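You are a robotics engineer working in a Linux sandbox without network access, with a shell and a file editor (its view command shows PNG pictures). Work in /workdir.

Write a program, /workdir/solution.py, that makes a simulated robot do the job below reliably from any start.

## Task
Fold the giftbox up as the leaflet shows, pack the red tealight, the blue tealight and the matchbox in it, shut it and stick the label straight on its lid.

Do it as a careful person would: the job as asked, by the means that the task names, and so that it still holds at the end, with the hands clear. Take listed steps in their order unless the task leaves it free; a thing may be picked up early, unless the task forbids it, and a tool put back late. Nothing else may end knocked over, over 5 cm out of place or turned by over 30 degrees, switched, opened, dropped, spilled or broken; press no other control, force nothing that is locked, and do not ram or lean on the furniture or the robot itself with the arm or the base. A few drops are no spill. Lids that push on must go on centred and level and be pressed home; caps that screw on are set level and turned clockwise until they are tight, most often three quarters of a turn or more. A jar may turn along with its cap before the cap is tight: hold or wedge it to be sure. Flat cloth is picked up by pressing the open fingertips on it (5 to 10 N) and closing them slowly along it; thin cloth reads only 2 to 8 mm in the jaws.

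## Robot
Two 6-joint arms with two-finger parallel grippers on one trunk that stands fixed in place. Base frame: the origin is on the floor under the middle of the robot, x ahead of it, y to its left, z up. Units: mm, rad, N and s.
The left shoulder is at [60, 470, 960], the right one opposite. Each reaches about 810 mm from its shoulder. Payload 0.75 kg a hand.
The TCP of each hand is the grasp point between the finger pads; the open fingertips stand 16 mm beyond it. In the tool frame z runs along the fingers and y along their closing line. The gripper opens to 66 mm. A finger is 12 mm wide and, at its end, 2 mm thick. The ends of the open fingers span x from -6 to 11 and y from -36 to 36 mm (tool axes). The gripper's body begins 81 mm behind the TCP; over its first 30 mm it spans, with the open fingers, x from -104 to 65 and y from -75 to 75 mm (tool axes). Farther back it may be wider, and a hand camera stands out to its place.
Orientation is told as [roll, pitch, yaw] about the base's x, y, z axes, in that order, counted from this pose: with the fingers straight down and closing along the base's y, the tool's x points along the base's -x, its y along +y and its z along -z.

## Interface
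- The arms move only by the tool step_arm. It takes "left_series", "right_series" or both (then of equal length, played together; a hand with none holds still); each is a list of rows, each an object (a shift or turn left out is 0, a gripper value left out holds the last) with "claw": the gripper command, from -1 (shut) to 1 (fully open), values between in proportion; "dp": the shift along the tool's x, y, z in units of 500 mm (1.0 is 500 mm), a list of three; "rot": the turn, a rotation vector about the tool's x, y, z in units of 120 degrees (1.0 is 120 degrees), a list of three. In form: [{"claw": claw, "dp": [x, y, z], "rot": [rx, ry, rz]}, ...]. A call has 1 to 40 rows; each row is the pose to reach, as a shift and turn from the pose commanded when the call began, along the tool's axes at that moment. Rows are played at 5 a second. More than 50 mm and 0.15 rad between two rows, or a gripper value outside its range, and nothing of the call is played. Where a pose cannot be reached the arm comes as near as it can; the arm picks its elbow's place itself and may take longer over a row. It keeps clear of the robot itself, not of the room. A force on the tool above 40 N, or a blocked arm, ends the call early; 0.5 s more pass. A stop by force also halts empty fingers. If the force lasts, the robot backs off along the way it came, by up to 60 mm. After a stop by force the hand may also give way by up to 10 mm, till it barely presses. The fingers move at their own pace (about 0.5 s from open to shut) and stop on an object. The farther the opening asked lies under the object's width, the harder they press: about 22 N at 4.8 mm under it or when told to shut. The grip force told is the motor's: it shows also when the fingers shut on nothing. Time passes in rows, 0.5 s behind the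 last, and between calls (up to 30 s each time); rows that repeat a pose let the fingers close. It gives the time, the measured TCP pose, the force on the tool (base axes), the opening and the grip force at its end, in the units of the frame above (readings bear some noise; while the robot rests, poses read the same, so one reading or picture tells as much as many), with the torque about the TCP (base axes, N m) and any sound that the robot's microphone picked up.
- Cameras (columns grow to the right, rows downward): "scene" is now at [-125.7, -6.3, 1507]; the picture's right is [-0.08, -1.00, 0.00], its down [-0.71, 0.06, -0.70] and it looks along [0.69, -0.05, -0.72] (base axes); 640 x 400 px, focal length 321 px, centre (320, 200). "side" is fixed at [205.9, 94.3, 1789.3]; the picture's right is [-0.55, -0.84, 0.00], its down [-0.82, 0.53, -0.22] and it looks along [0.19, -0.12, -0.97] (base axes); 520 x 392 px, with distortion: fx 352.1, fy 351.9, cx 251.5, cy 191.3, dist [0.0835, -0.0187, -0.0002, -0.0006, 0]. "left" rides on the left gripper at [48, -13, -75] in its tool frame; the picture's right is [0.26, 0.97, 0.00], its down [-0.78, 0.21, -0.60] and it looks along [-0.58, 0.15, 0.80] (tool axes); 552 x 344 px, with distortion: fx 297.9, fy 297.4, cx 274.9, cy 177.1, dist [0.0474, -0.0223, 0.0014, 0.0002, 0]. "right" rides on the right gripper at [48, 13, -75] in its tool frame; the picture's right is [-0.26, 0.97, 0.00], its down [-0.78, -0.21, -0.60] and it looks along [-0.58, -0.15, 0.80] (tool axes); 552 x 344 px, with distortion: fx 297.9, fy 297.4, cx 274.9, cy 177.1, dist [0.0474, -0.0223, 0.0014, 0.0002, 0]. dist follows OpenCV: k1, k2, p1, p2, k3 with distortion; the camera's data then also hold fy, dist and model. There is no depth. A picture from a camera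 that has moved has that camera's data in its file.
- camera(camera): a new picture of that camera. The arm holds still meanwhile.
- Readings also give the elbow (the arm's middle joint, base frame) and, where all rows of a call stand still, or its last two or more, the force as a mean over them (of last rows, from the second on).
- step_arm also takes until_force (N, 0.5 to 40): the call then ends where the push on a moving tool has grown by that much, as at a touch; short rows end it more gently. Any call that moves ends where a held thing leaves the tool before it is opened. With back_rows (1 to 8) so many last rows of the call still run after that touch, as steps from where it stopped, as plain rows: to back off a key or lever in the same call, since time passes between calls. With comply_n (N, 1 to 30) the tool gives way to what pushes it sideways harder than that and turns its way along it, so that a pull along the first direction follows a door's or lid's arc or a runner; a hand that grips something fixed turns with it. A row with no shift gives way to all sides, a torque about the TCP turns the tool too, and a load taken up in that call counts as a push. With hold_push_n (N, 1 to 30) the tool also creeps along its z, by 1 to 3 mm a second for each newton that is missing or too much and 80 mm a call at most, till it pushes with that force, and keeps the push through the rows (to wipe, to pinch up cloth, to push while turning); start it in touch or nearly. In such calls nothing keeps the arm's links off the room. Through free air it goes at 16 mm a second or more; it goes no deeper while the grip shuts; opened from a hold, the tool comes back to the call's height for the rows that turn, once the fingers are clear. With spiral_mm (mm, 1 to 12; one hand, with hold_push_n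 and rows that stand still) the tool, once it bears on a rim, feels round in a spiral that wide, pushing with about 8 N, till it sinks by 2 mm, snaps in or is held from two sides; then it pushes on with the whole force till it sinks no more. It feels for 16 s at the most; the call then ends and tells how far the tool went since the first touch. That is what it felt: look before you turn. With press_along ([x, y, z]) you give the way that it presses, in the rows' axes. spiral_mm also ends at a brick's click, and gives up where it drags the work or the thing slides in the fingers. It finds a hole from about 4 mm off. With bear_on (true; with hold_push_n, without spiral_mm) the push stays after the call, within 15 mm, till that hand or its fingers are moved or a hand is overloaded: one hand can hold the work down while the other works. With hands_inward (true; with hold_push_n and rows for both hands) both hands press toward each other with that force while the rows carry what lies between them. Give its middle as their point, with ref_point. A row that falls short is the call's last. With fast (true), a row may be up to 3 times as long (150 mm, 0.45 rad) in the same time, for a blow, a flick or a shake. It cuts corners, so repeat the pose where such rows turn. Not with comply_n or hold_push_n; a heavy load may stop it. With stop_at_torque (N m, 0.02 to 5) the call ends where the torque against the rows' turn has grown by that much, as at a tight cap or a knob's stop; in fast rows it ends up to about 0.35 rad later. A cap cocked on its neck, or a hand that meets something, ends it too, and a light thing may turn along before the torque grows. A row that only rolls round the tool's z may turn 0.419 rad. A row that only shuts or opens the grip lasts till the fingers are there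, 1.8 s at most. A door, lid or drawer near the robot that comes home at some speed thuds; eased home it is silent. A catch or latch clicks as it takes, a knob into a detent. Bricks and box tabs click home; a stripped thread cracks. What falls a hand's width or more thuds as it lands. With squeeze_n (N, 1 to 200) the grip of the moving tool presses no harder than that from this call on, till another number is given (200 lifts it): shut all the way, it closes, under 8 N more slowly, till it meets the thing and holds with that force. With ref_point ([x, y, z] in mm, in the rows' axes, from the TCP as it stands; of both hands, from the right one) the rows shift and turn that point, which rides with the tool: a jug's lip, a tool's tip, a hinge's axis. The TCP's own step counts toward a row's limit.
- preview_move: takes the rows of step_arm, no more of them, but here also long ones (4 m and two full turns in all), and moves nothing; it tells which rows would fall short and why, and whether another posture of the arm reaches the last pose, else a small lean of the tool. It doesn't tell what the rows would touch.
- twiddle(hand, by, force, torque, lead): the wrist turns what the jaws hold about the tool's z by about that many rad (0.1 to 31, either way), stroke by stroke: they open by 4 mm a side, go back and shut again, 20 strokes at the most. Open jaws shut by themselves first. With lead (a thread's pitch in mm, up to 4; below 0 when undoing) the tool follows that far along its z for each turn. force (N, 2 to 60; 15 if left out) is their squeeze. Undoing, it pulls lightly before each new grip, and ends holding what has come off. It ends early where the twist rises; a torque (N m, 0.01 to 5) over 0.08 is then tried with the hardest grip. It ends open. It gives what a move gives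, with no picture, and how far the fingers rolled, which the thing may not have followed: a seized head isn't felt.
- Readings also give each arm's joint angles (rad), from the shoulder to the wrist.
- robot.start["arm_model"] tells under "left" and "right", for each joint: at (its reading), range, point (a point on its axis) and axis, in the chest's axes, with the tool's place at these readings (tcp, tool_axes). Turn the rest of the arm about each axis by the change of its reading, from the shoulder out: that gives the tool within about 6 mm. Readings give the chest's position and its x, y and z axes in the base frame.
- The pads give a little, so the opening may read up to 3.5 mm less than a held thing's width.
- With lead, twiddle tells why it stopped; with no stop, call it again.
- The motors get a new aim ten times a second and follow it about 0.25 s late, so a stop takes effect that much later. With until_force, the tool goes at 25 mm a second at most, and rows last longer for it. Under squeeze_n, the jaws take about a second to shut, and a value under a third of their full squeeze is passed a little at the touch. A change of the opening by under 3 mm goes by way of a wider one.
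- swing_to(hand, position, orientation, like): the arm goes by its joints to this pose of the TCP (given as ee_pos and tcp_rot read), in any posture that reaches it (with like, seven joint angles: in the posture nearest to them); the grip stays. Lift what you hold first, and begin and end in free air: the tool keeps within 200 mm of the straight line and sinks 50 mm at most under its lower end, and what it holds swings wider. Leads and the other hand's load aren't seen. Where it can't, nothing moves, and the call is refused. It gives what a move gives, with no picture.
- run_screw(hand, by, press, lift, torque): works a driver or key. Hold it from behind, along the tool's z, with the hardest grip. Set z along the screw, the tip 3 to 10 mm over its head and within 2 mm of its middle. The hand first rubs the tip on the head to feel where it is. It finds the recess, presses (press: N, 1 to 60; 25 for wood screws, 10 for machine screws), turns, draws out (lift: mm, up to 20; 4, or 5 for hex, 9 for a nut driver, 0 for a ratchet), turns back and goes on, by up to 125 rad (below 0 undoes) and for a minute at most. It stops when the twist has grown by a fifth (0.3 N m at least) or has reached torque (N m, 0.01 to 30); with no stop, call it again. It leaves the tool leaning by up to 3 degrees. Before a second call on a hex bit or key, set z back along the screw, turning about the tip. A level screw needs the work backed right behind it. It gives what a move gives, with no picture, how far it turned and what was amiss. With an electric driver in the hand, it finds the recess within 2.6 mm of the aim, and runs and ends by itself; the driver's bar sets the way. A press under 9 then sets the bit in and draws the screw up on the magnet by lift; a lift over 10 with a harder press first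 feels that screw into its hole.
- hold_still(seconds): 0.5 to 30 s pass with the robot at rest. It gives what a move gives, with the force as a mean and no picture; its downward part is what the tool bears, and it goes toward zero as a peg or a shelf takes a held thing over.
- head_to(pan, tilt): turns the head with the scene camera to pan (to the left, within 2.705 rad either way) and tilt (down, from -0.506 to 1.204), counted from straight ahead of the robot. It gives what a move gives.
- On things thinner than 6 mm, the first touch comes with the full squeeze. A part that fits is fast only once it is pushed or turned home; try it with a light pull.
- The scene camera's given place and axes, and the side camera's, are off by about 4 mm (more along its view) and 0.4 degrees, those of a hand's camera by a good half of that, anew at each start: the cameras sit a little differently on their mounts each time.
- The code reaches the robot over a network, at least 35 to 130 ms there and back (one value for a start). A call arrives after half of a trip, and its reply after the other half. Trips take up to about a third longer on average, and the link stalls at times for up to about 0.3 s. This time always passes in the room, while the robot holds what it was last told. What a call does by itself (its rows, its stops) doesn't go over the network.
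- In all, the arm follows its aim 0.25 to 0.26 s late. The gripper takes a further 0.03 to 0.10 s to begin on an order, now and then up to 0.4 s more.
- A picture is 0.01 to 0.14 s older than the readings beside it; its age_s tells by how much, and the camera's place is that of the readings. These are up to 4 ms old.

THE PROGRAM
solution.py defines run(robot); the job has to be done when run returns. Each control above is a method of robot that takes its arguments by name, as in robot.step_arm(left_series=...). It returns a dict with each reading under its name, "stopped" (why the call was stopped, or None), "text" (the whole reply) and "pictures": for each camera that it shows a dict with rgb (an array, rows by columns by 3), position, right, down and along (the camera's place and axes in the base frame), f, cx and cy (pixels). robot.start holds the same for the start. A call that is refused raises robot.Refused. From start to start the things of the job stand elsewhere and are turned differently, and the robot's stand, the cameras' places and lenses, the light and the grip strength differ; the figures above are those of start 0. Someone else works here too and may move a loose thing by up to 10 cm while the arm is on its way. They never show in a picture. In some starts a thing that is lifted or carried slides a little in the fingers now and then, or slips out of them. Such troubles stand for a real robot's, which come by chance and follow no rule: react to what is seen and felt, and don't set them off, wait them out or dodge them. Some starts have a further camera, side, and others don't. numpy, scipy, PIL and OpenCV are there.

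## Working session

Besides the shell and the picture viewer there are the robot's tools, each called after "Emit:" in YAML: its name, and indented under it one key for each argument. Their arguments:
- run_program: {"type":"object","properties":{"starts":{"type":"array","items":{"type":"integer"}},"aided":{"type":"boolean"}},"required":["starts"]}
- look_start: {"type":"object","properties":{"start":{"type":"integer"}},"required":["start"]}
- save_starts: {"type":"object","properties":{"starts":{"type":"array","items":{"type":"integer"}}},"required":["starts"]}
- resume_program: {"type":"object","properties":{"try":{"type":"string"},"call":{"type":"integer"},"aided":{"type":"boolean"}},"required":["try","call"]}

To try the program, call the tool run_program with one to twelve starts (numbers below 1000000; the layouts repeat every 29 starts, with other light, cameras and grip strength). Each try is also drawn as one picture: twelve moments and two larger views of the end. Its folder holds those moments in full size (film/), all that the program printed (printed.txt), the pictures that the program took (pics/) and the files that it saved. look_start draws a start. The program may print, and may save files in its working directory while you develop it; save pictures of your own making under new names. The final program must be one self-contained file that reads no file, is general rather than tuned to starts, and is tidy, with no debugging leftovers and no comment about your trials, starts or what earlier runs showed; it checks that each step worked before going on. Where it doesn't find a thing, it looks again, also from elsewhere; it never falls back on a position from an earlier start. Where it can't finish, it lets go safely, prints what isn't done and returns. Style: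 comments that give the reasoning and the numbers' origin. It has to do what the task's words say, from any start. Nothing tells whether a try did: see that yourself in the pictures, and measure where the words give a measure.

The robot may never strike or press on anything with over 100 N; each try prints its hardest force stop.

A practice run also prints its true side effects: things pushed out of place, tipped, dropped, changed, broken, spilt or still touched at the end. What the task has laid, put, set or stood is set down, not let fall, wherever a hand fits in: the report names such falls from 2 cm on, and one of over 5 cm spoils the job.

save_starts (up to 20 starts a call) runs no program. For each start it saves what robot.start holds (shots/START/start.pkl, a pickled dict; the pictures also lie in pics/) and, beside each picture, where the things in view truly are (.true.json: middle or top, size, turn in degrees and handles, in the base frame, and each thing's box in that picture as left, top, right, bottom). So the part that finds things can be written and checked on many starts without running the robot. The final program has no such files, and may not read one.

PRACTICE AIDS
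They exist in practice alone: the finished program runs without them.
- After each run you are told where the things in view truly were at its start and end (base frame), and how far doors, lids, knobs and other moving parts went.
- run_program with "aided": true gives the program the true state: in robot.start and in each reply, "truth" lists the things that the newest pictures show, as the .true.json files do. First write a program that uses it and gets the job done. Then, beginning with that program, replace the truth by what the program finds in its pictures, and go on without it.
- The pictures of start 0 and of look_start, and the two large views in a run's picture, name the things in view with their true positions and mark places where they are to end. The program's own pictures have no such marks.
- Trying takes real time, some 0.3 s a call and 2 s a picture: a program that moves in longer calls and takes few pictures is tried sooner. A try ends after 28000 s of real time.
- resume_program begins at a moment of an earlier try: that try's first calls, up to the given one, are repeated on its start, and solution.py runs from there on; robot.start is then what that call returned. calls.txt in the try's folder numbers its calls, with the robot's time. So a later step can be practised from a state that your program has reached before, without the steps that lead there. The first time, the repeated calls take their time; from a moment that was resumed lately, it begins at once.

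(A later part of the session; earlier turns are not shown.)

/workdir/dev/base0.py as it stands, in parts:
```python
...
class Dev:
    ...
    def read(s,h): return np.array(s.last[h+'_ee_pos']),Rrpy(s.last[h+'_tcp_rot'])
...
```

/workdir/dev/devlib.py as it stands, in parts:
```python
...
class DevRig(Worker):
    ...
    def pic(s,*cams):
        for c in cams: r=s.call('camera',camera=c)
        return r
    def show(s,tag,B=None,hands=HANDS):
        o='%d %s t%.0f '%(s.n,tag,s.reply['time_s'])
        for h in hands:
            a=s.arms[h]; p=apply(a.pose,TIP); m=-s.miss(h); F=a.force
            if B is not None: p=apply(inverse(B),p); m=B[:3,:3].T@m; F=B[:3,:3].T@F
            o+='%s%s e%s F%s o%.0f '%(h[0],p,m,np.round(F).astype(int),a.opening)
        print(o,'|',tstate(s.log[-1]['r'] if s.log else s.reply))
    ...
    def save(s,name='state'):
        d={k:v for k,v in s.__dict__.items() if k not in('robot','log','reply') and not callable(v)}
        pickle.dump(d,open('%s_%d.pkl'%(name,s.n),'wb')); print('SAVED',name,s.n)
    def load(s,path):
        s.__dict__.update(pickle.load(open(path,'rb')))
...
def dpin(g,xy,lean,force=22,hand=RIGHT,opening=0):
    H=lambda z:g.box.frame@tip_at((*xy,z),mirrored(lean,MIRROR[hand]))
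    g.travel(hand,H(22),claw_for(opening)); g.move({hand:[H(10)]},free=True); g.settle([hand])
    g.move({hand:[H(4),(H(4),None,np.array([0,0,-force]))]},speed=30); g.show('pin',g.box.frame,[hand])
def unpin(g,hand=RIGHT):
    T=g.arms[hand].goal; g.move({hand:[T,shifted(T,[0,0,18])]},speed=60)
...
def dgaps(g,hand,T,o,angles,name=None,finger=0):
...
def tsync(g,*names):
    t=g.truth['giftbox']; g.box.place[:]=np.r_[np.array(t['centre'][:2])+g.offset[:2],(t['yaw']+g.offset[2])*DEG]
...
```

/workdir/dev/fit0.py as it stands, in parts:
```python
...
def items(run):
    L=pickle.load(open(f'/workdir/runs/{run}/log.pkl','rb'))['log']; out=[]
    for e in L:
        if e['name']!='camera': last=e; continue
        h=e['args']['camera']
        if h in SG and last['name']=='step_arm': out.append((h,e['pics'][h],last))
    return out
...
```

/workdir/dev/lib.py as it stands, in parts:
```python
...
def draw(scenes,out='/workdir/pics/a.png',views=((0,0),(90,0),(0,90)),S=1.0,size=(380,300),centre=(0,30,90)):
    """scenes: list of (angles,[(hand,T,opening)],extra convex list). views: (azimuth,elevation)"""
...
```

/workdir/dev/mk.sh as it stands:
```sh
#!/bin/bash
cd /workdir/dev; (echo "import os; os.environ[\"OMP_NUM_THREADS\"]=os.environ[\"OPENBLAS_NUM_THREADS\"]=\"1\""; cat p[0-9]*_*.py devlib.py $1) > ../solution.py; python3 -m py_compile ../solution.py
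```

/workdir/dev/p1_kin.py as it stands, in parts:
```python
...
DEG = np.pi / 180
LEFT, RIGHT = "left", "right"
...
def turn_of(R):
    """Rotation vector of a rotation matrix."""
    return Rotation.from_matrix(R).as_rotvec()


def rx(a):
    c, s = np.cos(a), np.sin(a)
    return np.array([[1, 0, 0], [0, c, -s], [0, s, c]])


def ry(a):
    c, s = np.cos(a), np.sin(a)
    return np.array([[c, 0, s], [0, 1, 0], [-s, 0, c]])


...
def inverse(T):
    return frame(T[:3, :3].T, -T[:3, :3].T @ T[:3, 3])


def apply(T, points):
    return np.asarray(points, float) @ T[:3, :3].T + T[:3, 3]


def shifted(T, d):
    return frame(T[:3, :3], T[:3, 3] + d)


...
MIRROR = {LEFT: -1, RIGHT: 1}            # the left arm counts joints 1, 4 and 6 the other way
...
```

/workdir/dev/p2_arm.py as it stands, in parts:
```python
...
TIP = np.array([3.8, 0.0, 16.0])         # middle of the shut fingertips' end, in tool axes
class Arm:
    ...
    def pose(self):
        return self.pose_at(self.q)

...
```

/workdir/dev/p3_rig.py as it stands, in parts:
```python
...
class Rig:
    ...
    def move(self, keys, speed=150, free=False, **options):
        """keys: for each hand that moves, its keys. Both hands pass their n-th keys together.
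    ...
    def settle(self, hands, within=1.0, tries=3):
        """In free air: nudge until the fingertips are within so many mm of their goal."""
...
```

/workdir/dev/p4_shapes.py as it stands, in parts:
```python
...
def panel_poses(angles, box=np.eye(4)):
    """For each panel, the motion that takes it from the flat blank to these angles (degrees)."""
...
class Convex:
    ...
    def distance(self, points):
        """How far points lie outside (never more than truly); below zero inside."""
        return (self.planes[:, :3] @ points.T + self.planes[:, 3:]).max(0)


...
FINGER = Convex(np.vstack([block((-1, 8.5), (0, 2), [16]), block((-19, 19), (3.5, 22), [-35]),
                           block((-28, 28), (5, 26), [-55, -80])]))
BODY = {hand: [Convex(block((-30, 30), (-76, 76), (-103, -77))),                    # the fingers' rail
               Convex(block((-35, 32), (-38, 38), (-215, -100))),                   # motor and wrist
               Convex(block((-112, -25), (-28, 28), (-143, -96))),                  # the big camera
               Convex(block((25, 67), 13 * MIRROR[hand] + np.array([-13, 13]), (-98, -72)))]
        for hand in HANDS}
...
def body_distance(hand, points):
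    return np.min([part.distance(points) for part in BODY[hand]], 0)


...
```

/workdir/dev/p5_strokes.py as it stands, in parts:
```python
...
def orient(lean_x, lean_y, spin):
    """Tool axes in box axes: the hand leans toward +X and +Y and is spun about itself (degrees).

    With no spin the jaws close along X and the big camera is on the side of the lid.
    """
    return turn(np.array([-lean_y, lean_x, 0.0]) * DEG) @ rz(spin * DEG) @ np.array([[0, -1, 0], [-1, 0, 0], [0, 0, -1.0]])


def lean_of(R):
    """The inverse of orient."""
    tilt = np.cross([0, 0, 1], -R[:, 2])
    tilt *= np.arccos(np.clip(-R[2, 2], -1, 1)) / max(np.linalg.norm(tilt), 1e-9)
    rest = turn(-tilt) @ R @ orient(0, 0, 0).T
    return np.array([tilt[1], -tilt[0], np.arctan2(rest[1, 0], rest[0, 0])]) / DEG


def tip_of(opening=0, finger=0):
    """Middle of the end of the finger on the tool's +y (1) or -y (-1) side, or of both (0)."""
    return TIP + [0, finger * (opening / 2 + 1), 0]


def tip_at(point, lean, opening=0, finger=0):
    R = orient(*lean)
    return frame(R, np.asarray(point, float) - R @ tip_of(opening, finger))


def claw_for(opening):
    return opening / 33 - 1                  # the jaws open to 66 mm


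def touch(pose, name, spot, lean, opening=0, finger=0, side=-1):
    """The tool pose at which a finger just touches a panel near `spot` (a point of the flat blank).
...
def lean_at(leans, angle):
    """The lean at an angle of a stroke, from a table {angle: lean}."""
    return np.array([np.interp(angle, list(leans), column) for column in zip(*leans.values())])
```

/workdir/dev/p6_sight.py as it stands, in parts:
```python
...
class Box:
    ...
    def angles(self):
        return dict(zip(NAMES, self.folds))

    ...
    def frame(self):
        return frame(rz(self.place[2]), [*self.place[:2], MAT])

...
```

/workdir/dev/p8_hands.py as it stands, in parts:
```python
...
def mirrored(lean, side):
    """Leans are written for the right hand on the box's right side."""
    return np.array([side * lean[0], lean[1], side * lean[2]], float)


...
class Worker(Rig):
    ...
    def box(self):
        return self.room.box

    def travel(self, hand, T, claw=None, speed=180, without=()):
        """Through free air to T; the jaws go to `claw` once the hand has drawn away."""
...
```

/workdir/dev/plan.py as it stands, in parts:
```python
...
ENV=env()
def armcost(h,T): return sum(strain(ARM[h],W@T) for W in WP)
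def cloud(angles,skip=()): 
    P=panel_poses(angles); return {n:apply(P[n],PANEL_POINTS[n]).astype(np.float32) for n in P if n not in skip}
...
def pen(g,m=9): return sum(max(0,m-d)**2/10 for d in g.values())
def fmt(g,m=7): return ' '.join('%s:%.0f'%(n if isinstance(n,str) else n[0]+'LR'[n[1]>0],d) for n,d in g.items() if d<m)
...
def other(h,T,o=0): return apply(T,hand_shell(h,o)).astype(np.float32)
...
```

View /workdir/pics/b.png

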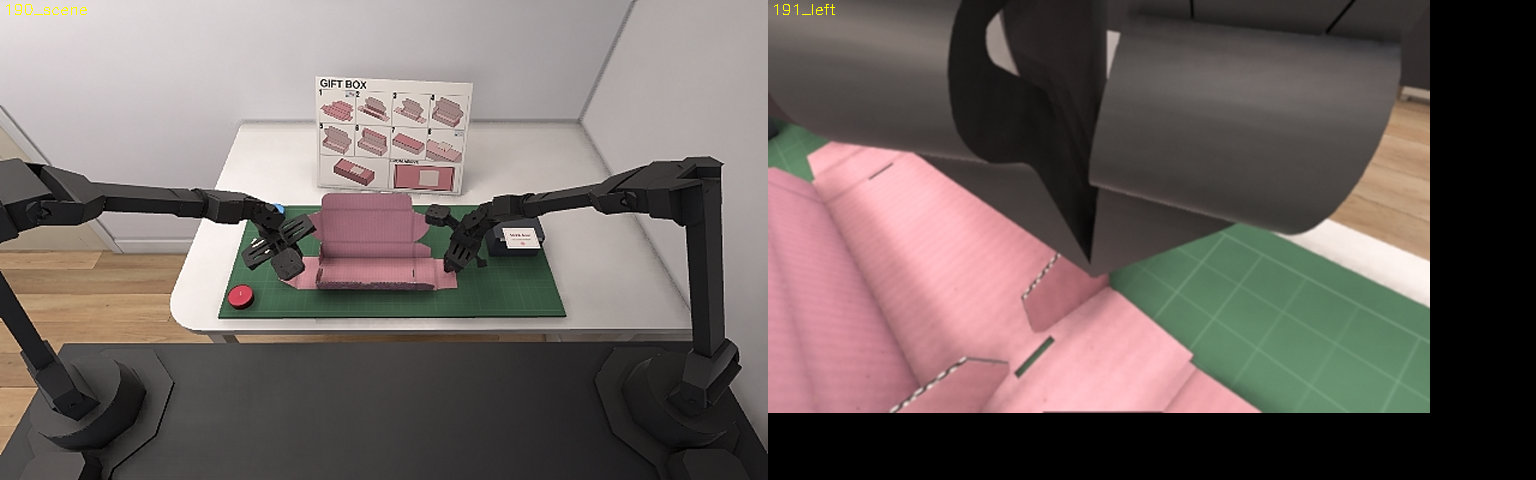

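```bash
cd /workdir/dev; cat >> plan.py <<'EOF'
def merged(states):
    CS=[cloud(a) for a in states]; return {n:np.unique(np.vstack([c[n] for c in CS]).round(0),axis=0).astype(np.float32) for n in CS[0]}
def gaps2(h,T,o,C,touching=(),finger=0,extra=None,env=None):
    """(body gaps, finger gaps)"""
    out={}; R=T[:3,:3].astype(np.float32); t=T[:3,3].astype(np.float32)
    for n,p in list(C.items())+[('env',ENV if env is None else env)]+([('other',extra)] if extra is not None else []):
        p=(p-t)@R; p=p[(np.abs(p-[-20,0,-100])<[115,100,140]).all(1)]
        if not len(p): continue
        hi=p[p[:,2]<-50]
        d=body_distance(h,hi).min() if len(hi) else 40
        if n not in touching:
            f=FINGER.distance(np.c_[p[:,0],abs(p[:,1])-o/2,p[:,2]].astype(np.float32)); d=min(d,(f+np.interp(p[:,2],[-60,0],[2,8])*(n not in('env','other'))).min())
        elif finger: d=min(d,FINGER.distance(p*[1,-finger,1]-[0,o/2,0]).min()+7)
        out[n]=d-1
    c=apply(T,np.vstack([b.corners for b in BODY[h]])); out['mat']=(c[:,2]-np.where(abs(c[:,0])>250,22,0)).min()
    return out
def optimise(h,stations,knots,init=None,extra=None,m=15,w=3,iters=6,env=None,spins=range(-75,241,30),seed=0,lean=50,quiet=False):
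    """stations: list of (a, pose(lean)->T, opening, finger, cloud, touching, more)"""
    s=MIRROR[h]; A=np.array([st[0] for st in stations]); knots=np.array(knots,float); rng=np.random.default_rng(seed)
    def cost(x,st,full=False):
        T=st[1](mirrored(x,s)); a=armcost(h,T)
        if a>3 and not full: return 200+10*a
        g=gaps2(h,T,st[2],st[4],st[5],st[3]*s,extra,env); c=pen(g,m)+6*a+(np.hypot(*x[:2])/lean)**2+(st[6](x,T) if len(st)>6 and st[6] else 0)
        return (c,g,a) if full else c
    if init is None:
        X=np.array([(a,b,k) for a in range(-45,61,15) for b in range(-45,46,15) if np.hypot(a,b)<=62 for k in spins],float)
        Q=Rotation.from_matrix([orient(*x) for x in X]).as_quat(); D=2*np.arccos(np.clip(abs(Q@Q.T),0,1)); D=np.maximum(D,abs(X[:,2]-X[:,2:])*DEG*.8)
        C=[np.array([cost(x,stations[abs(A-k).argmin()]) for x in X]) for k in knots]; J=C[0]; back=[]
        for c in C[1:]: M=J[:,None]+3*w*D**2; back.append(M.argmin(0)); J=M.min(0)+c
        k=[J.argmin()]
        for b in back[::-1]: k.append(b[k[-1]])
        xs=X[k[::-1]].copy()
    else: xs=np.array([lean_at(init,k) for k in knots])
    at=lambda xs,a:np.array([np.interp(a,knots,c) for c in xs.T])
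    def part(xs,i):
        lo,hi=knots[max(i-1,0)],knots[min(i+1,len(knots)-1)]
        return sum(cost(at(xs,st[0]),st) for st in stations if (lo<st[0] or i==0) and (st[0]<hi or i==len(knots)-1))*len(knots)/len(A)+w*sum(np.sum(turn_of(orient(*xs[j]).T@orient(*xs[j+1]))**2) for j in range(len(xs)-1))
    for it in range(iters):
        for i in range(len(xs)):
            b=part(xs,i)
            for _ in range(14):
                y=xs.copy(); y[i]+=rng.normal(size=3)*[1,1,1.8]*6/(1+it*.5); c=part(y,i)
                if c<b: b=c; xs=y
    xs=xs.round(); R=[cost(at(xs,st[0]),st,True) for st in stations]; table={int(k):tuple(int(v) for v in x) for k,x in zip(knots,xs)}
    worst={}
    for st,(c,g,a) in zip(stations,R):
        for n,d in g.items():
            if d<worst.get(n,(m-2,))[0]: worst[n]=(d,st[0])
    print('cost %.1f arm %.1f'%(np.mean([r[0] for r in R]),max(r[2] for r in R)),table,' '.join('%s:%.0f@%.0f'%(n if isinstance(n,str) else n[0]+'LR'[n[1]>0],*v) for n,v in worst.items()))
    return table
def stroke_stations(h,crease,panel,spot,angles,base,vary=({},),o=0,f=0,side=-1,tw=.3,tt=6):
    out=[]; s=MIRROR[h]
    for a in angles:
        st={**base,crease:a}; P=panel_poses(st)[panel]
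        def more(x,T,P=P): return tw*max(0,side*(apply(inverse(P),apply(T,tip_of(o,f*s)))[2]-1)-1-tt)
        out.append((a,lambda x,P=P:touch(P,panel,spot,x,o,f*s,side),o,f,merged([{**st,**(v(a) if callable(v) else v)} for v in vary]),(panel,),more))
    return out
EOF
cat > t.py <<'EOF'
from plan import *
import sys
base={'front':84,'back':82,('inner',1):42}
ex=other(LEFT,tip_at((-60,8,4),(0,-20,-180)))
if sys.argv[1]=='b':
  S=stroke_stations(RIGHT,('back ear',1),('back ear',1),(146,67),np.arange(0,151,10),base,({},{'back':88}))
  optimise(RIGHT,S,(0,35,70,105,150),extra=ex)
  optimise(RIGHT,S,(0,35,70,105,150),{0:(40,23,85),35:(41,12,60),70:(46,-7,30),105:(49,-17,36),150:(48,-18,52)},extra=ex)
  optimise(RIGHT,S,(0,35,70,105,150),{0:(32,20,4),35:(36,6,-1),70:(30,-8,-4),105:(10,-19,-13),148:(10,-32,-10)},extra=ex)
else:
  S=stroke_stations(RIGHT,('front ear',1),('front ear',1),(146,-67),np.arange(0,151,10),{**base,('back ear',1):86},({},{'back':88}))
  optimise(RIGHT,S,(0,50,100,150),extra=ex)
  optimise(RIGHT,S,(0,50,100,150),{0:(0,-23,129),35:(5,-15,141),70:(15,-9,153),105:(18,-5,159),148:(15,-5,160)},extra=ex)
  optimise(RIGHT,S,(0,50,100,150),{0:(0,-33,-28),70:(24,-8,-20),150:(41,0,-15)},extra=ex)
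EOF
time (OMP_NUM_THREADS=1 python3 t.py b > o1.txt &  OMP_NUM_THREADS=1 python3 t.py f > o2.txt; wait); cat o1.txt o2.txt
```

```text
cost 3.2 arm 2.8 {0: (41, 13, 61), 35: (41, 3, 49), 70: (38, -8, 31), 105: (47, -4, 15), 150: (11, -42, -5)} wingR:13@100 tuck:9@140 other:8@150
cost 2.4 arm 0.6 {0: (41, 12, 62), 35: (42, 3, 53), 70: (38, -7, 41), 105: (49, -16, 32), 150: (45, -21, 52)} innerR:11@130 wingR:7@150 front earR:11@150
cost 1.7 arm 1.0 {0: (38, 15, 1), 35: (40, 0, -1), 70: (43, -5, 6), 105: (3, -26, -20), 150: (11, -37, -23)} wingR:12@60 tuck:12@120 other:10@150
cost 0.7 arm 0.0 {0: (7, -12, 160), 50: (14, -7, 158), 100: (19, -9, 155), 150: (11, -6, 161)} front:13@150
cost 0.6 arm 0.0 {0: (3, -17, 134), 50: (11, -11, 144), 100: (19, -9, 153), 150: (14, -4, 152)} front:13@150
cost 0.5 arm 0.1 {0: (-2, -24, -31), 50: (10, -10, -24), 100: (22, -7, -11), 150: (32, -9, 3)} front:13@150 wingR:12@150
real	0m15.817s
user	0m29.182s
sys	0m0.175s
```

```bash
cd /workdir/dev
cat >> devlib.py <<'EOF'
def chain(s,outer,total,share=.3): return {('outer',s):outer,('top',s):total*share,('inner',s):total*(1-share)}
def sidehand(s,lean,skew): return ry(s*lean*DEG)@rx(skew*DEG)@orient(0,0,s*180)
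def sidekey(s,outer,total,lean,opening,finger,d=28,Y=-8,skew=12,share=.3,off=0,out=0):
    """finger: 0 pinch, +1 outer finger's pad edge on the outer face, -1 inner finger's"""
    P=panel_poses(chain(s,outer,total,share))['inner',s]; R=sidehand(s,lean,skew); pt=apply(P,[s*(168+d+out),Y,1 if finger==0 else -off])
    ydir=np.sign(R[0,1]*s)
    return frame(R,pt-R@(TIP+[0,finger*ydir*opening/2,0]))
def dkeys(g,hand,items,touching,speed=60,tag='',**opt):
    """items: (T in box frame, opening, angles[, push])"""
    worst={}; B=g.box.frame
    for k,it in enumerate(items):
        for n,d in dgaps(g,hand,B@it[0],max(it[1],0),{**g.box.angles,**it[2]}).items():
            if n not in touching and d<worst.get(n,(9,))[0]: worst[n]=(round(float(d)),k)
    r=g.move({hand:[(B@it[0],claw_for(it[1]),B[:3,:3]@np.array(it[3],float) if len(it)>3 else None) for it in items]},speed=speed,**opt)
    for n,a in items[-1][2].items(): g.box[n]=a
    g.show(tag,B,[hand])
    if worst: print('      close',worst)
    return r
_ts=tstate
def only(*keys):
    global tstate
    tstate=lambda r:', '.join(x for x in _ts(r).split(', ') if x.startswith(keys))
EOF
cat > e26.py <<'EOF'
def run(robot):
    g=DevRig(robot); g.load('/workdir/runs/035_start13/state_158.pkl'); tsync(g); B=g.box.frame
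    F=lambda x,y,z:B[:3,:3]@np.array([x,y,z],float)
    g.box['back']=82; g.box['front']=84; g.box['inner',-1]=40; g.box['front ear',-1]=93; g.box['back ear',-1]=88
    only('box','Lin','Lout','Lwall','Lfear','Lbear','f ','b ')
    s=-1; hand=LEFT; side=[(n,s) for n in('outer','top','inner')]
    unpin(g); dpin(g,(60,8),(0,-20,180),24)
    K=lambda outer,total,lean,o,f,**k:(sidekey(s,outer,total,lean,o,f,**k),o,chain(s,outer,total,k.get('share',.3)))
    g.travel(hand,B@K(0,42,40,30,0,out=35,share=.05,skew=5)[0],claw_for(30)); g.settle([hand])
    dkeys(g,hand,[K(0,42,40,30,0,share=.05,skew=5),K(0,42,44,0,0,share=.05,skew=5),K(0,42,44,0,0,share=.05,skew=5)],side,tag='pinch'); g.save()
    for rng in((10,20,30,40),(50,60,70),(80,91)):
        dkeys(g,hand,[K(o,42-o*.3,90-o-(42-o*.3),0,0,skew=np.interp(o,[0,40],[5,12])) for o in rng],side,tag='raise %d'%rng[-1])
    g.pic('scene'); g.save()
    dkeys(g,hand,[K(91,15,-16,o,1) for o in (6,14,22,30)],side,tag='open')
    dkeys(g,hand,[K(91,t,np.interp(t,[15,85],[-16,20]),30,1) for t in (25,35,45,55,65,75,85)],side,tag='over')
    dkeys(g,hand,[K(91,85,20,o,1) for o in (22,14,6,0,0)]+[K(91,85,-3,0,-1)],side,tag='swap'); g.save()
    def C(t,extra=1.5):
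        share=np.interp(t,[85,180],[.3,.5]); x=s*apply(panel_poses(chain(s,90,t,share))['inner',s],[s*196,0,0])[0]
        return K(90,t,0,max(117+extra-x,0),-1,share=share)
    dkeys(g,hand,[K(91,85,-3,o,-1) for o in (8,16,24,32,38)],side,tag='spread')
    for rng in((95,105,115),(125,135,145),(155,165),(172,180)):
        dkeys(g,hand,[C(t) for t in rng],side,speed=30,tag='down %d'%rng[-1])
    T=g.arms[hand].goal
    g.move({hand:[(shifted(T,F(s*3,0,0)),-1)]*4}); g.show('squeeze',B,[hand]); g.pic('scene',hand); g.save()
    g.move({hand:[(T,claw_for(30))]*4}); g.show('open',B,[hand])
    g.move({hand:[shifted(T,F(0,-10,60))]}); g.show('up',B,[hand]); g.pic('scene',hand); g.save()
EOF
./mk.sh e26.py
```

```text
(no output)
```

Emit:
resume_program:
  try: "035_start13"
  call: 158
  aided: true

```text
start 13: the program ran to its end; ended at 384 s after 28 calls; force stops 0; side effects: giftbox is still touched; picture: runs/036_start13/film.png
truly, at the start (base frame, mm): giftbox middle [386.0, -19.0, 749.0], turned -90.0 degrees; red tealight middle [321.0, 325.0, 759.0], turned -3.0 degrees; giftbox inside top [390.0, -19.0, 750.0], turned -90.0 degrees; blue tealight middle [585.0, 296.0, 759.0], turned 100.0 degrees; matchbox middle [468.0, 309.0, 756.0], turned -104.0 degrees; label middle [441.0, -324.0, 823.0], turned -90.0 degrees; giftbox front wall middle [317.0, -19.0, 749.0], turned to 0.0 degrees (shut 90.0, open 0.0); giftbox right front ear middle [319.0, -152.0, 749.0], turned to -0.0 degrees (shut 90.0, open 0.0); giftbox right outer wall middle [387.0, -159.0, 749.0], turned to 0.0 degrees (shut 90.0, open 0.0); giftbox left inner wall middle [386.0, 171.0, 749.0], turned to -0.0 degrees (shut 90.0, open 0.0); giftbox right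 wall top middle [387.0, -185.0, 749.0], turned to -0.0 degrees (shut 90.0, open 0.0); giftbox left wall top middle [386.0, 146.0, 749.0], turned to -0.0 degrees (shut 90.0, open 0.0); giftbox right inner wall middle [387.0, -210.0, 749.0], turned to -0.0 degrees (shut 90.0, open 0.0); giftbox left outer wall middle [386.0, 120.0, 749.0], turned to 0.0 degrees (shut 90.0, open 0.0); giftbox back wall middle [456.0, -19.0, 749.0], turned to -0.0 degrees (shut 90.0, open 0.0); giftbox right back ear middle [454.0, -152.0, 749.0], turned to 0.0 degrees (shut 90.0, open 0.0)
truly, at the end (base frame, mm): giftbox middle [396.0, 40.0, 749.0], turned -91.0 degrees; red tealight middle [322.0, 325.0, 759.0], turned -3.0 degrees; giftbox inside top [400.0, 40.0, 750.0], turned -91.0 degrees; blue tealight middle [586.0, 296.0, 759.0], turned 100.0 degrees; matchbox middle [469.0, 309.0, 756.0], turned -104.0 degrees; label middle [442.0, -324.0, 823.0], turned -90.0 degrees; green project board middle [452.0, -19.0, 744.0], turned -90.0 degrees; giftbox left inner wall middle [399.0, 220.0, 779.0], turned to 40.9 degrees (shut 90.0, open 0.0); giftbox left lid wing middle [473.0, 164.0, 838.0], turned to 2.7 degrees (shut 90.0, open 0.0); giftbox front wall middle [345.0, 41.0, 772.0], turned to 76.4 degrees (shut 90.0, open 0.0); giftbox right outer wall middle [395.0, -99.0, 749.0], turned to 0.4 degrees (shut 90.0, open 0.0); giftbox back wall middle [450.0, 40.0, 771.0], turned to 71.1 degrees (shut 90.0, open 0.0); giftbox right front ear middle [343.0, -92.0, 770.0], turned to -0.8 degrees (shut 90.0, open 0.0); giftbox left back ear middle [433.0, 154.0, 776.0], turned to 88.2 degrees (shut 90.0, open 0.0); giftbox right back ear middle [448.0, -93.0, 769.0], turned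 to -1.1 degrees (shut 90.0, open 0.0); giftbox left wall top middle [398.0, 204.0, 760.0], turned to -0.7 degrees (shut 90.0, open 0.0)
truly, parts that move: giftbox front wall turns from 90 (shut) to 0 (open) degrees: 0 at the start, 0 to 76.5 on the way, 76.4 at the end; giftbox right front ear turns from 90 (shut) to 0 (open) degrees: -0 at the start, -0.9 to -0 on the way, -0.8 at the end; giftbox right outer wall turns from 90 (shut) to 0 (open) degrees: 0 at the start, 0 to 2 on the way, 0.4 at the end; giftbox left inner wall turns from 90 (shut) to 0 (open) degrees: -0 at the start, -0 to 63.6 on the way, 40.9 at the end; giftbox right wall top turns from 90 (shut) to 0 (open) degrees: -0 at the start, -0.8 to -0 on the way, -0.7 at the end; giftbox left wall top turns from 90 (shut) to 0 (open) degrees: -0 at the start, -1 to 6.5 on the way, -0.7 at the end; giftbox right inner wall turns from 90 (shut) to 0 (open) degrees: -0 at the start, -0 to 0.8 on the way, 0.7 at the end; giftbox left outer wall turns from 90 (shut) to 0 (open) degrees: 0 at the start, -0.5 to 36.1 on the way, 13.1 at the end
 749] -91 t0, f 76
SAVED state 174
   TEXT 175 left hand out of reach, approached as far as the arm can: row 1 (row 1: joint 6 at its end (1 is at the shoulder); short by 12.0 mm and 0.052 rad)
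175 spread t375 l[-159.4    1.5   65.9] e[0. 0. 0.] F[-6 -4  3] o5  | Lbear 88, Lfear 93, Lin 58, Lout 29, Lwall top 6.1, b 71, box [396  40 749] -91 t0, f 76
   TEXT 176 left hand out of reach, approached as far as the arm can: row 1 (row 1: joint 6 at its end (1 is at the shoulder); short by 8.0 mm and 0.017 rad)
176 down 115 t376 l[-154.6    3.8   68.9] e[0. 0. 0.] F[-3 -4  0] o38  | Lbear 88, Lfear 93, Lin 54, Lout 24, Lwall top 4.1, b 71, box [396  40 749] -91 t0, f 76
      close {('front ear', -1): (6, 2)}
   TEXT 177 left hand out of reach, approached as far as the arm can: row 1 (row 1: joint 6 at its end (1 is at the shoulder); short by 7.0 mm and 0.017 rad)
177 down 145 t377 l[-152.2    5.3   70.3] e[0. 0. 0.] F[-3 -3  1] o32  | Lbear 88, Lfear 93, Lin 58, Lout 26, Lwall top 4.9, b 71, box [396  40 749] -91 t0, f 76
      close {('front ear', -1): (6, 2)}
   TEXT 178 left hand out of reach, approached as far as the arm can: row 1 (row 1: joint 6 at its end (1 is at the shoulder); short by 7.0 mm and 0.017 rad)
178 down 165 t379 l[-150.6    8.    72.4] e[0. 0. 0.] F[-3 -4  1] o24  | Lbear 88, Lfear 93, Lin 60, Lout 29, Lwall top 5.6, b 71, box [396  40 749] -91 t0, f 76
      close {('front ear', -1): (6, 1), ('back ear', -1): (9, 1)}
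   TEXT 179 left hand out of reach, approached as far as the arm can: row 1 (row 1: joint 6 at its end (1 is at the shoulder); short by 7.0 mm and 0.017 rad)
179 down 180 t380 l[-148.6    9.6   73. ] e[0. 0. 0.] F[-4 -2  1] o15  | Lbear 88, Lfear 93, Lin 64, Lout 31, Lwall top 6.5, b 71, box [396  40 749] -91 t0, f 76
      close {('front ear', -1): (0, 1), ('back ear', -1): (8, 0)}
180 squeeze t381 l[-146.7   12.    77.9] e[5.  2.4 4.9] F[ 1  1 -2] o0  | Lbear 88, Lfear 93, Lin 41, Lout 13, Lwall top -0.7, b 71, box [396  40 749] -91 t0, f 76
SAVED state 182
183 open t383 l[-146.7   11.5   76.2] e[2.  1.9 3.2] F[-2 -3  1] o30  | Lbear 88, Lfear 93, Lin 41, Lout 13, Lwall top -0.7, b 71, box [396  40 749] -91 t0, f 76
   TEXT 184 left hand out of reach, approached as far as the arm can: row 1 (row 1: joint 6 at its end (1 is at the shoulder); short by 13.0 mm and 0.017 rad)
184 up t384 l[-145.5   10.9   88.7] e[0. 0. 0.] F[ 1  2 -3] o30  | Lbear 88, Lin 41, Lwall top -0.7, b 71, box [396  40 749] -91 t0, f 76
SAVED state 186
```

```bash
cd /workdir/dev; python3 - <<'EOF'
s=open('devlib.py').read()
s=s.replace("orient(0,0,s*180)","orient(0,0,0)")
s=s.replace("    return frame(R,pt-R@(TIP+[0,finger*ydir*opening/2,0]))","""    T=frame(R,pt-R@(TIP+[np.sign(skew)*min(4,abs(skew)/3),finger*ydir*opening/2,0]))
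    if finger==1:   # the wall's end may meet the pad before the tip meets the wall
        gap=(apply(inverse(T),apply(P,[s*213.4,Y,0]))[1]*ydir-opening/2)
        if gap>0: T=shifted(T,R[:,1]*ydir*gap)
    return T""")
open('devlib.py','w').write(s)
EOF
cat > t.py <<'EOF'
from plan import *
s=1
base={'front':84,'back':82,('front ear',1):86,('back ear',1):86}
ex=other(LEFT,tip_at((-60,8,4),(0,-20,-180)))
def K(outer,total,lean,o,f,**k): return (sidekey(s,outer,total,lean,o,f,**k),o,chain(s,outer,total,k.get('share',.3)))
def C(t,extra=1.5):
    share=np.interp(t,[85,180],[.3,.5]); x=s*apply(panel_poses(chain(s,90,t,share))['inner',s],[s*196,0,0])[0]
    return K(90,t,0,max(117+extra-x,0),-1,share=share,skew=27,Y=0)
L=[K(0,42,35,30,1,share=.05,skew=0,Y=0),K(4,62,25,30,1,share=.1,skew=3,Y=0)]+[K(o,66,l,30,1,share=.15,skew=k,Y=0) for o,l,k in((20,22,8),(40,20,18),(60,20,25),(75,20,27),(91,20,27))]+[K(91,85,20,30,1,skew=27,Y=0),K(91,85,20,0,1,skew=27,Y=0),K(91,85,-3,0,-1,skew=27,Y=0),K(91,85,-3,38,-1,skew=27,Y=0)]+[C(t) for t in(110,140,180)]
for T,o,a in L:
    print(list(a.values()),np.round(lean_of(T[:3,:3])),'%.0f'%o,round(armcost(RIGHT,T),1),fmt(gaps2(RIGHT,T,o,merged([{**base,**a},{**base,**a,'back':90}]),[(n,1) for n in('outer','top','inner')],0,ex),18))
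draw([({**base,**L[k][2]},[(RIGHT,L[k][0],L[k][1])]) for k in(0,3,7,12)],views=((0,0),(90,0)),size=(420,220),centre=(130,0,90))
EOF
OMP_NUM_THREADS=1 python3 t.py
```

```text
[0, 2.1, 39.9] [35. -0.  0.] 30 0 env:-8
[4, 6.2, 55.800000000000004] [25. -3. -1.] 30 0 
[20, 9.9, 56.1] [22. -8. -2.] 30 0 
[40, 9.9, 56.1] [ 19. -18.  -3.] 30 0.5 
[60, 9.9, 56.1] [ 19. -25.  -4.] 30 1.2 
[75, 9.9, 56.1] [ 18. -28.  -5.] 30 1.2 
[91, 9.9, 56.1] [ 18. -28.  -5.] 30 1.0 
[91, 25.5, 59.49999999999999] [ 18. -28.  -5.] 30 1.1 
[91, 25.5, 59.49999999999999] [ 18. -28.  -5.] 0 1.4 
[91, 25.5, 59.49999999999999] [ -3. -27.   1.] 0 0 other:15
[91, 25.5, 59.49999999999999] [ -3. -27.   1.] 38 0 other:16
[90, np.float64(38.78947368421053), np.float64(71.21052631578948)] [ -0. -27.   0.] 32 0 tuck:10 front earR:17 back earR:18 other:9
[90, np.float64(58.210526315789465), np.float64(81.78947368421053)] [ -0. -27.   0.] 26 0 tuck:-2 front earR:10 back earR:9 other:13
[90, np.float64(90.0), np.float64(90.0)] [ -0. -27.   0.] 9 0 tuck:-8 front earR:10 back earR:9
```

View /workdir/pics/a.png

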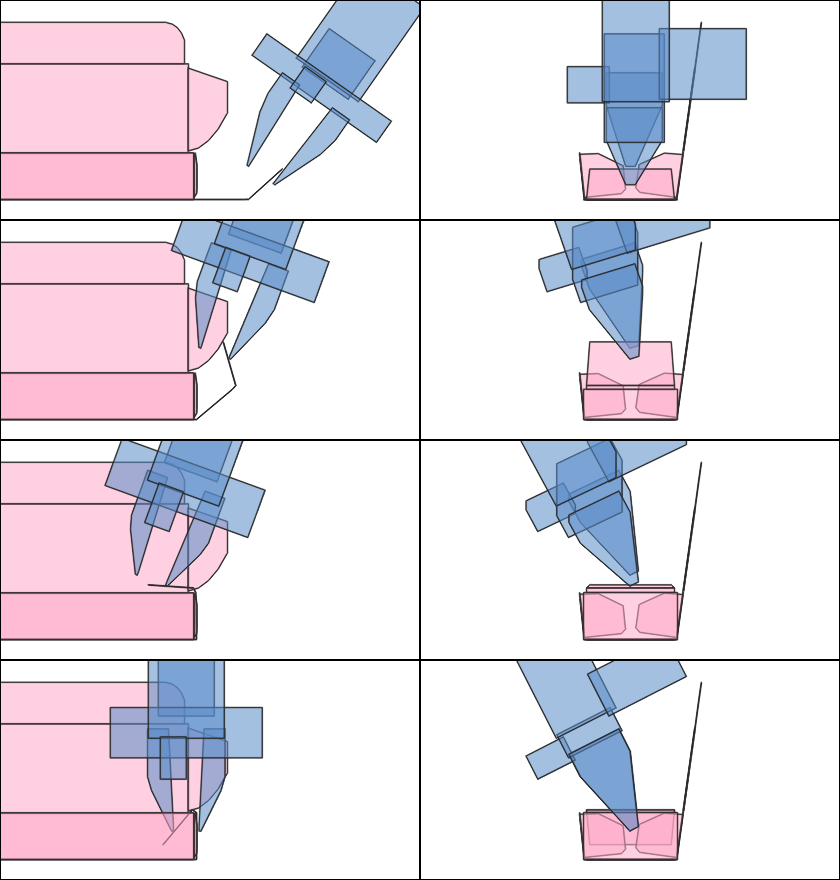

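```bash
cd /workdir; ls; ls dev; wc -l dev/*.py
```

```text
__pycache__
dev
mont.py
pics
runs
shots
solution.py
start0
tab.py
base0.py
cal4.pkl
cal4.py
design.py
devlib.py
e1.py
e10.py
e11.py
e12.py
e13.py
e14.py
e15.py
e16.py
e17.py
e18.py
e19.py
e2.py
e20.py
e21.py
e22.py
e23.py
e24.py
e25.py
e26.py
e3.py
e4.py
e5.py
e6.py
e7.py
e8.py
e9.py
f0.pkl
fit0.py
fit1.py
hull.py
idk.py
idn.py
lay.py
lib.py
mk.sh
o1.txt
o2.txt
p1_kin.py
p2_arm.py
p3_rig.py
p4_shapes.py
p5_strokes.py
p6_sight.py
p7_room.py
p8_hands.py
plan.py
rect.py
t.py
t2.py
util.py
    62 dev/base0.py
    32 dev/cal4.py
    86 dev/design.py
   182 dev/devlib.py
    32 dev/e1.py
    17 dev/e10.py
    21 dev/e11.py
    23 dev/e12.py
    28 dev/e13.py
    16 dev/e14.py
    23 dev/e15.py
    39 dev/e16.py
    40 dev/e17.py
    30 dev/e18.py
    30 dev/e19.py
    28 dev/e2.py
    17 dev/e20.py
    26 dev/e21.py
    14 dev/e22.py
    14 dev/e23.py
    39 dev/e24.py
    17 dev/e25.py
    26 dev/e26.py
    15 dev/e3.py
    16 dev/e4.py
    21 dev/e5.py
    18 dev/e6.py
    21 dev/e7.py
    21 dev/e8.py
    18 dev/e9.py
    74 dev/fit0.py
    41 dev/fit1.py
    17 dev/hull.py
    31 dev/idk.py
    19 dev/idn.py
    10 dev/lay.py
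    38 dev/lib.py
   125 dev/p1_kin.py
    90 dev/p2_arm.py
   114 dev/p3_rig.py
   110 dev/p4_shapes.py
    57 dev/p5_strokes.py
   270 dev/p6_sight.py
   117 dev/p7_room.py
    97 dev/p8_hands.py
   116 dev/plan.py
    13 dev/rect.py
    12 dev/t.py
     3 dev/t2.py
    15 dev/util.py
  2341 total
```

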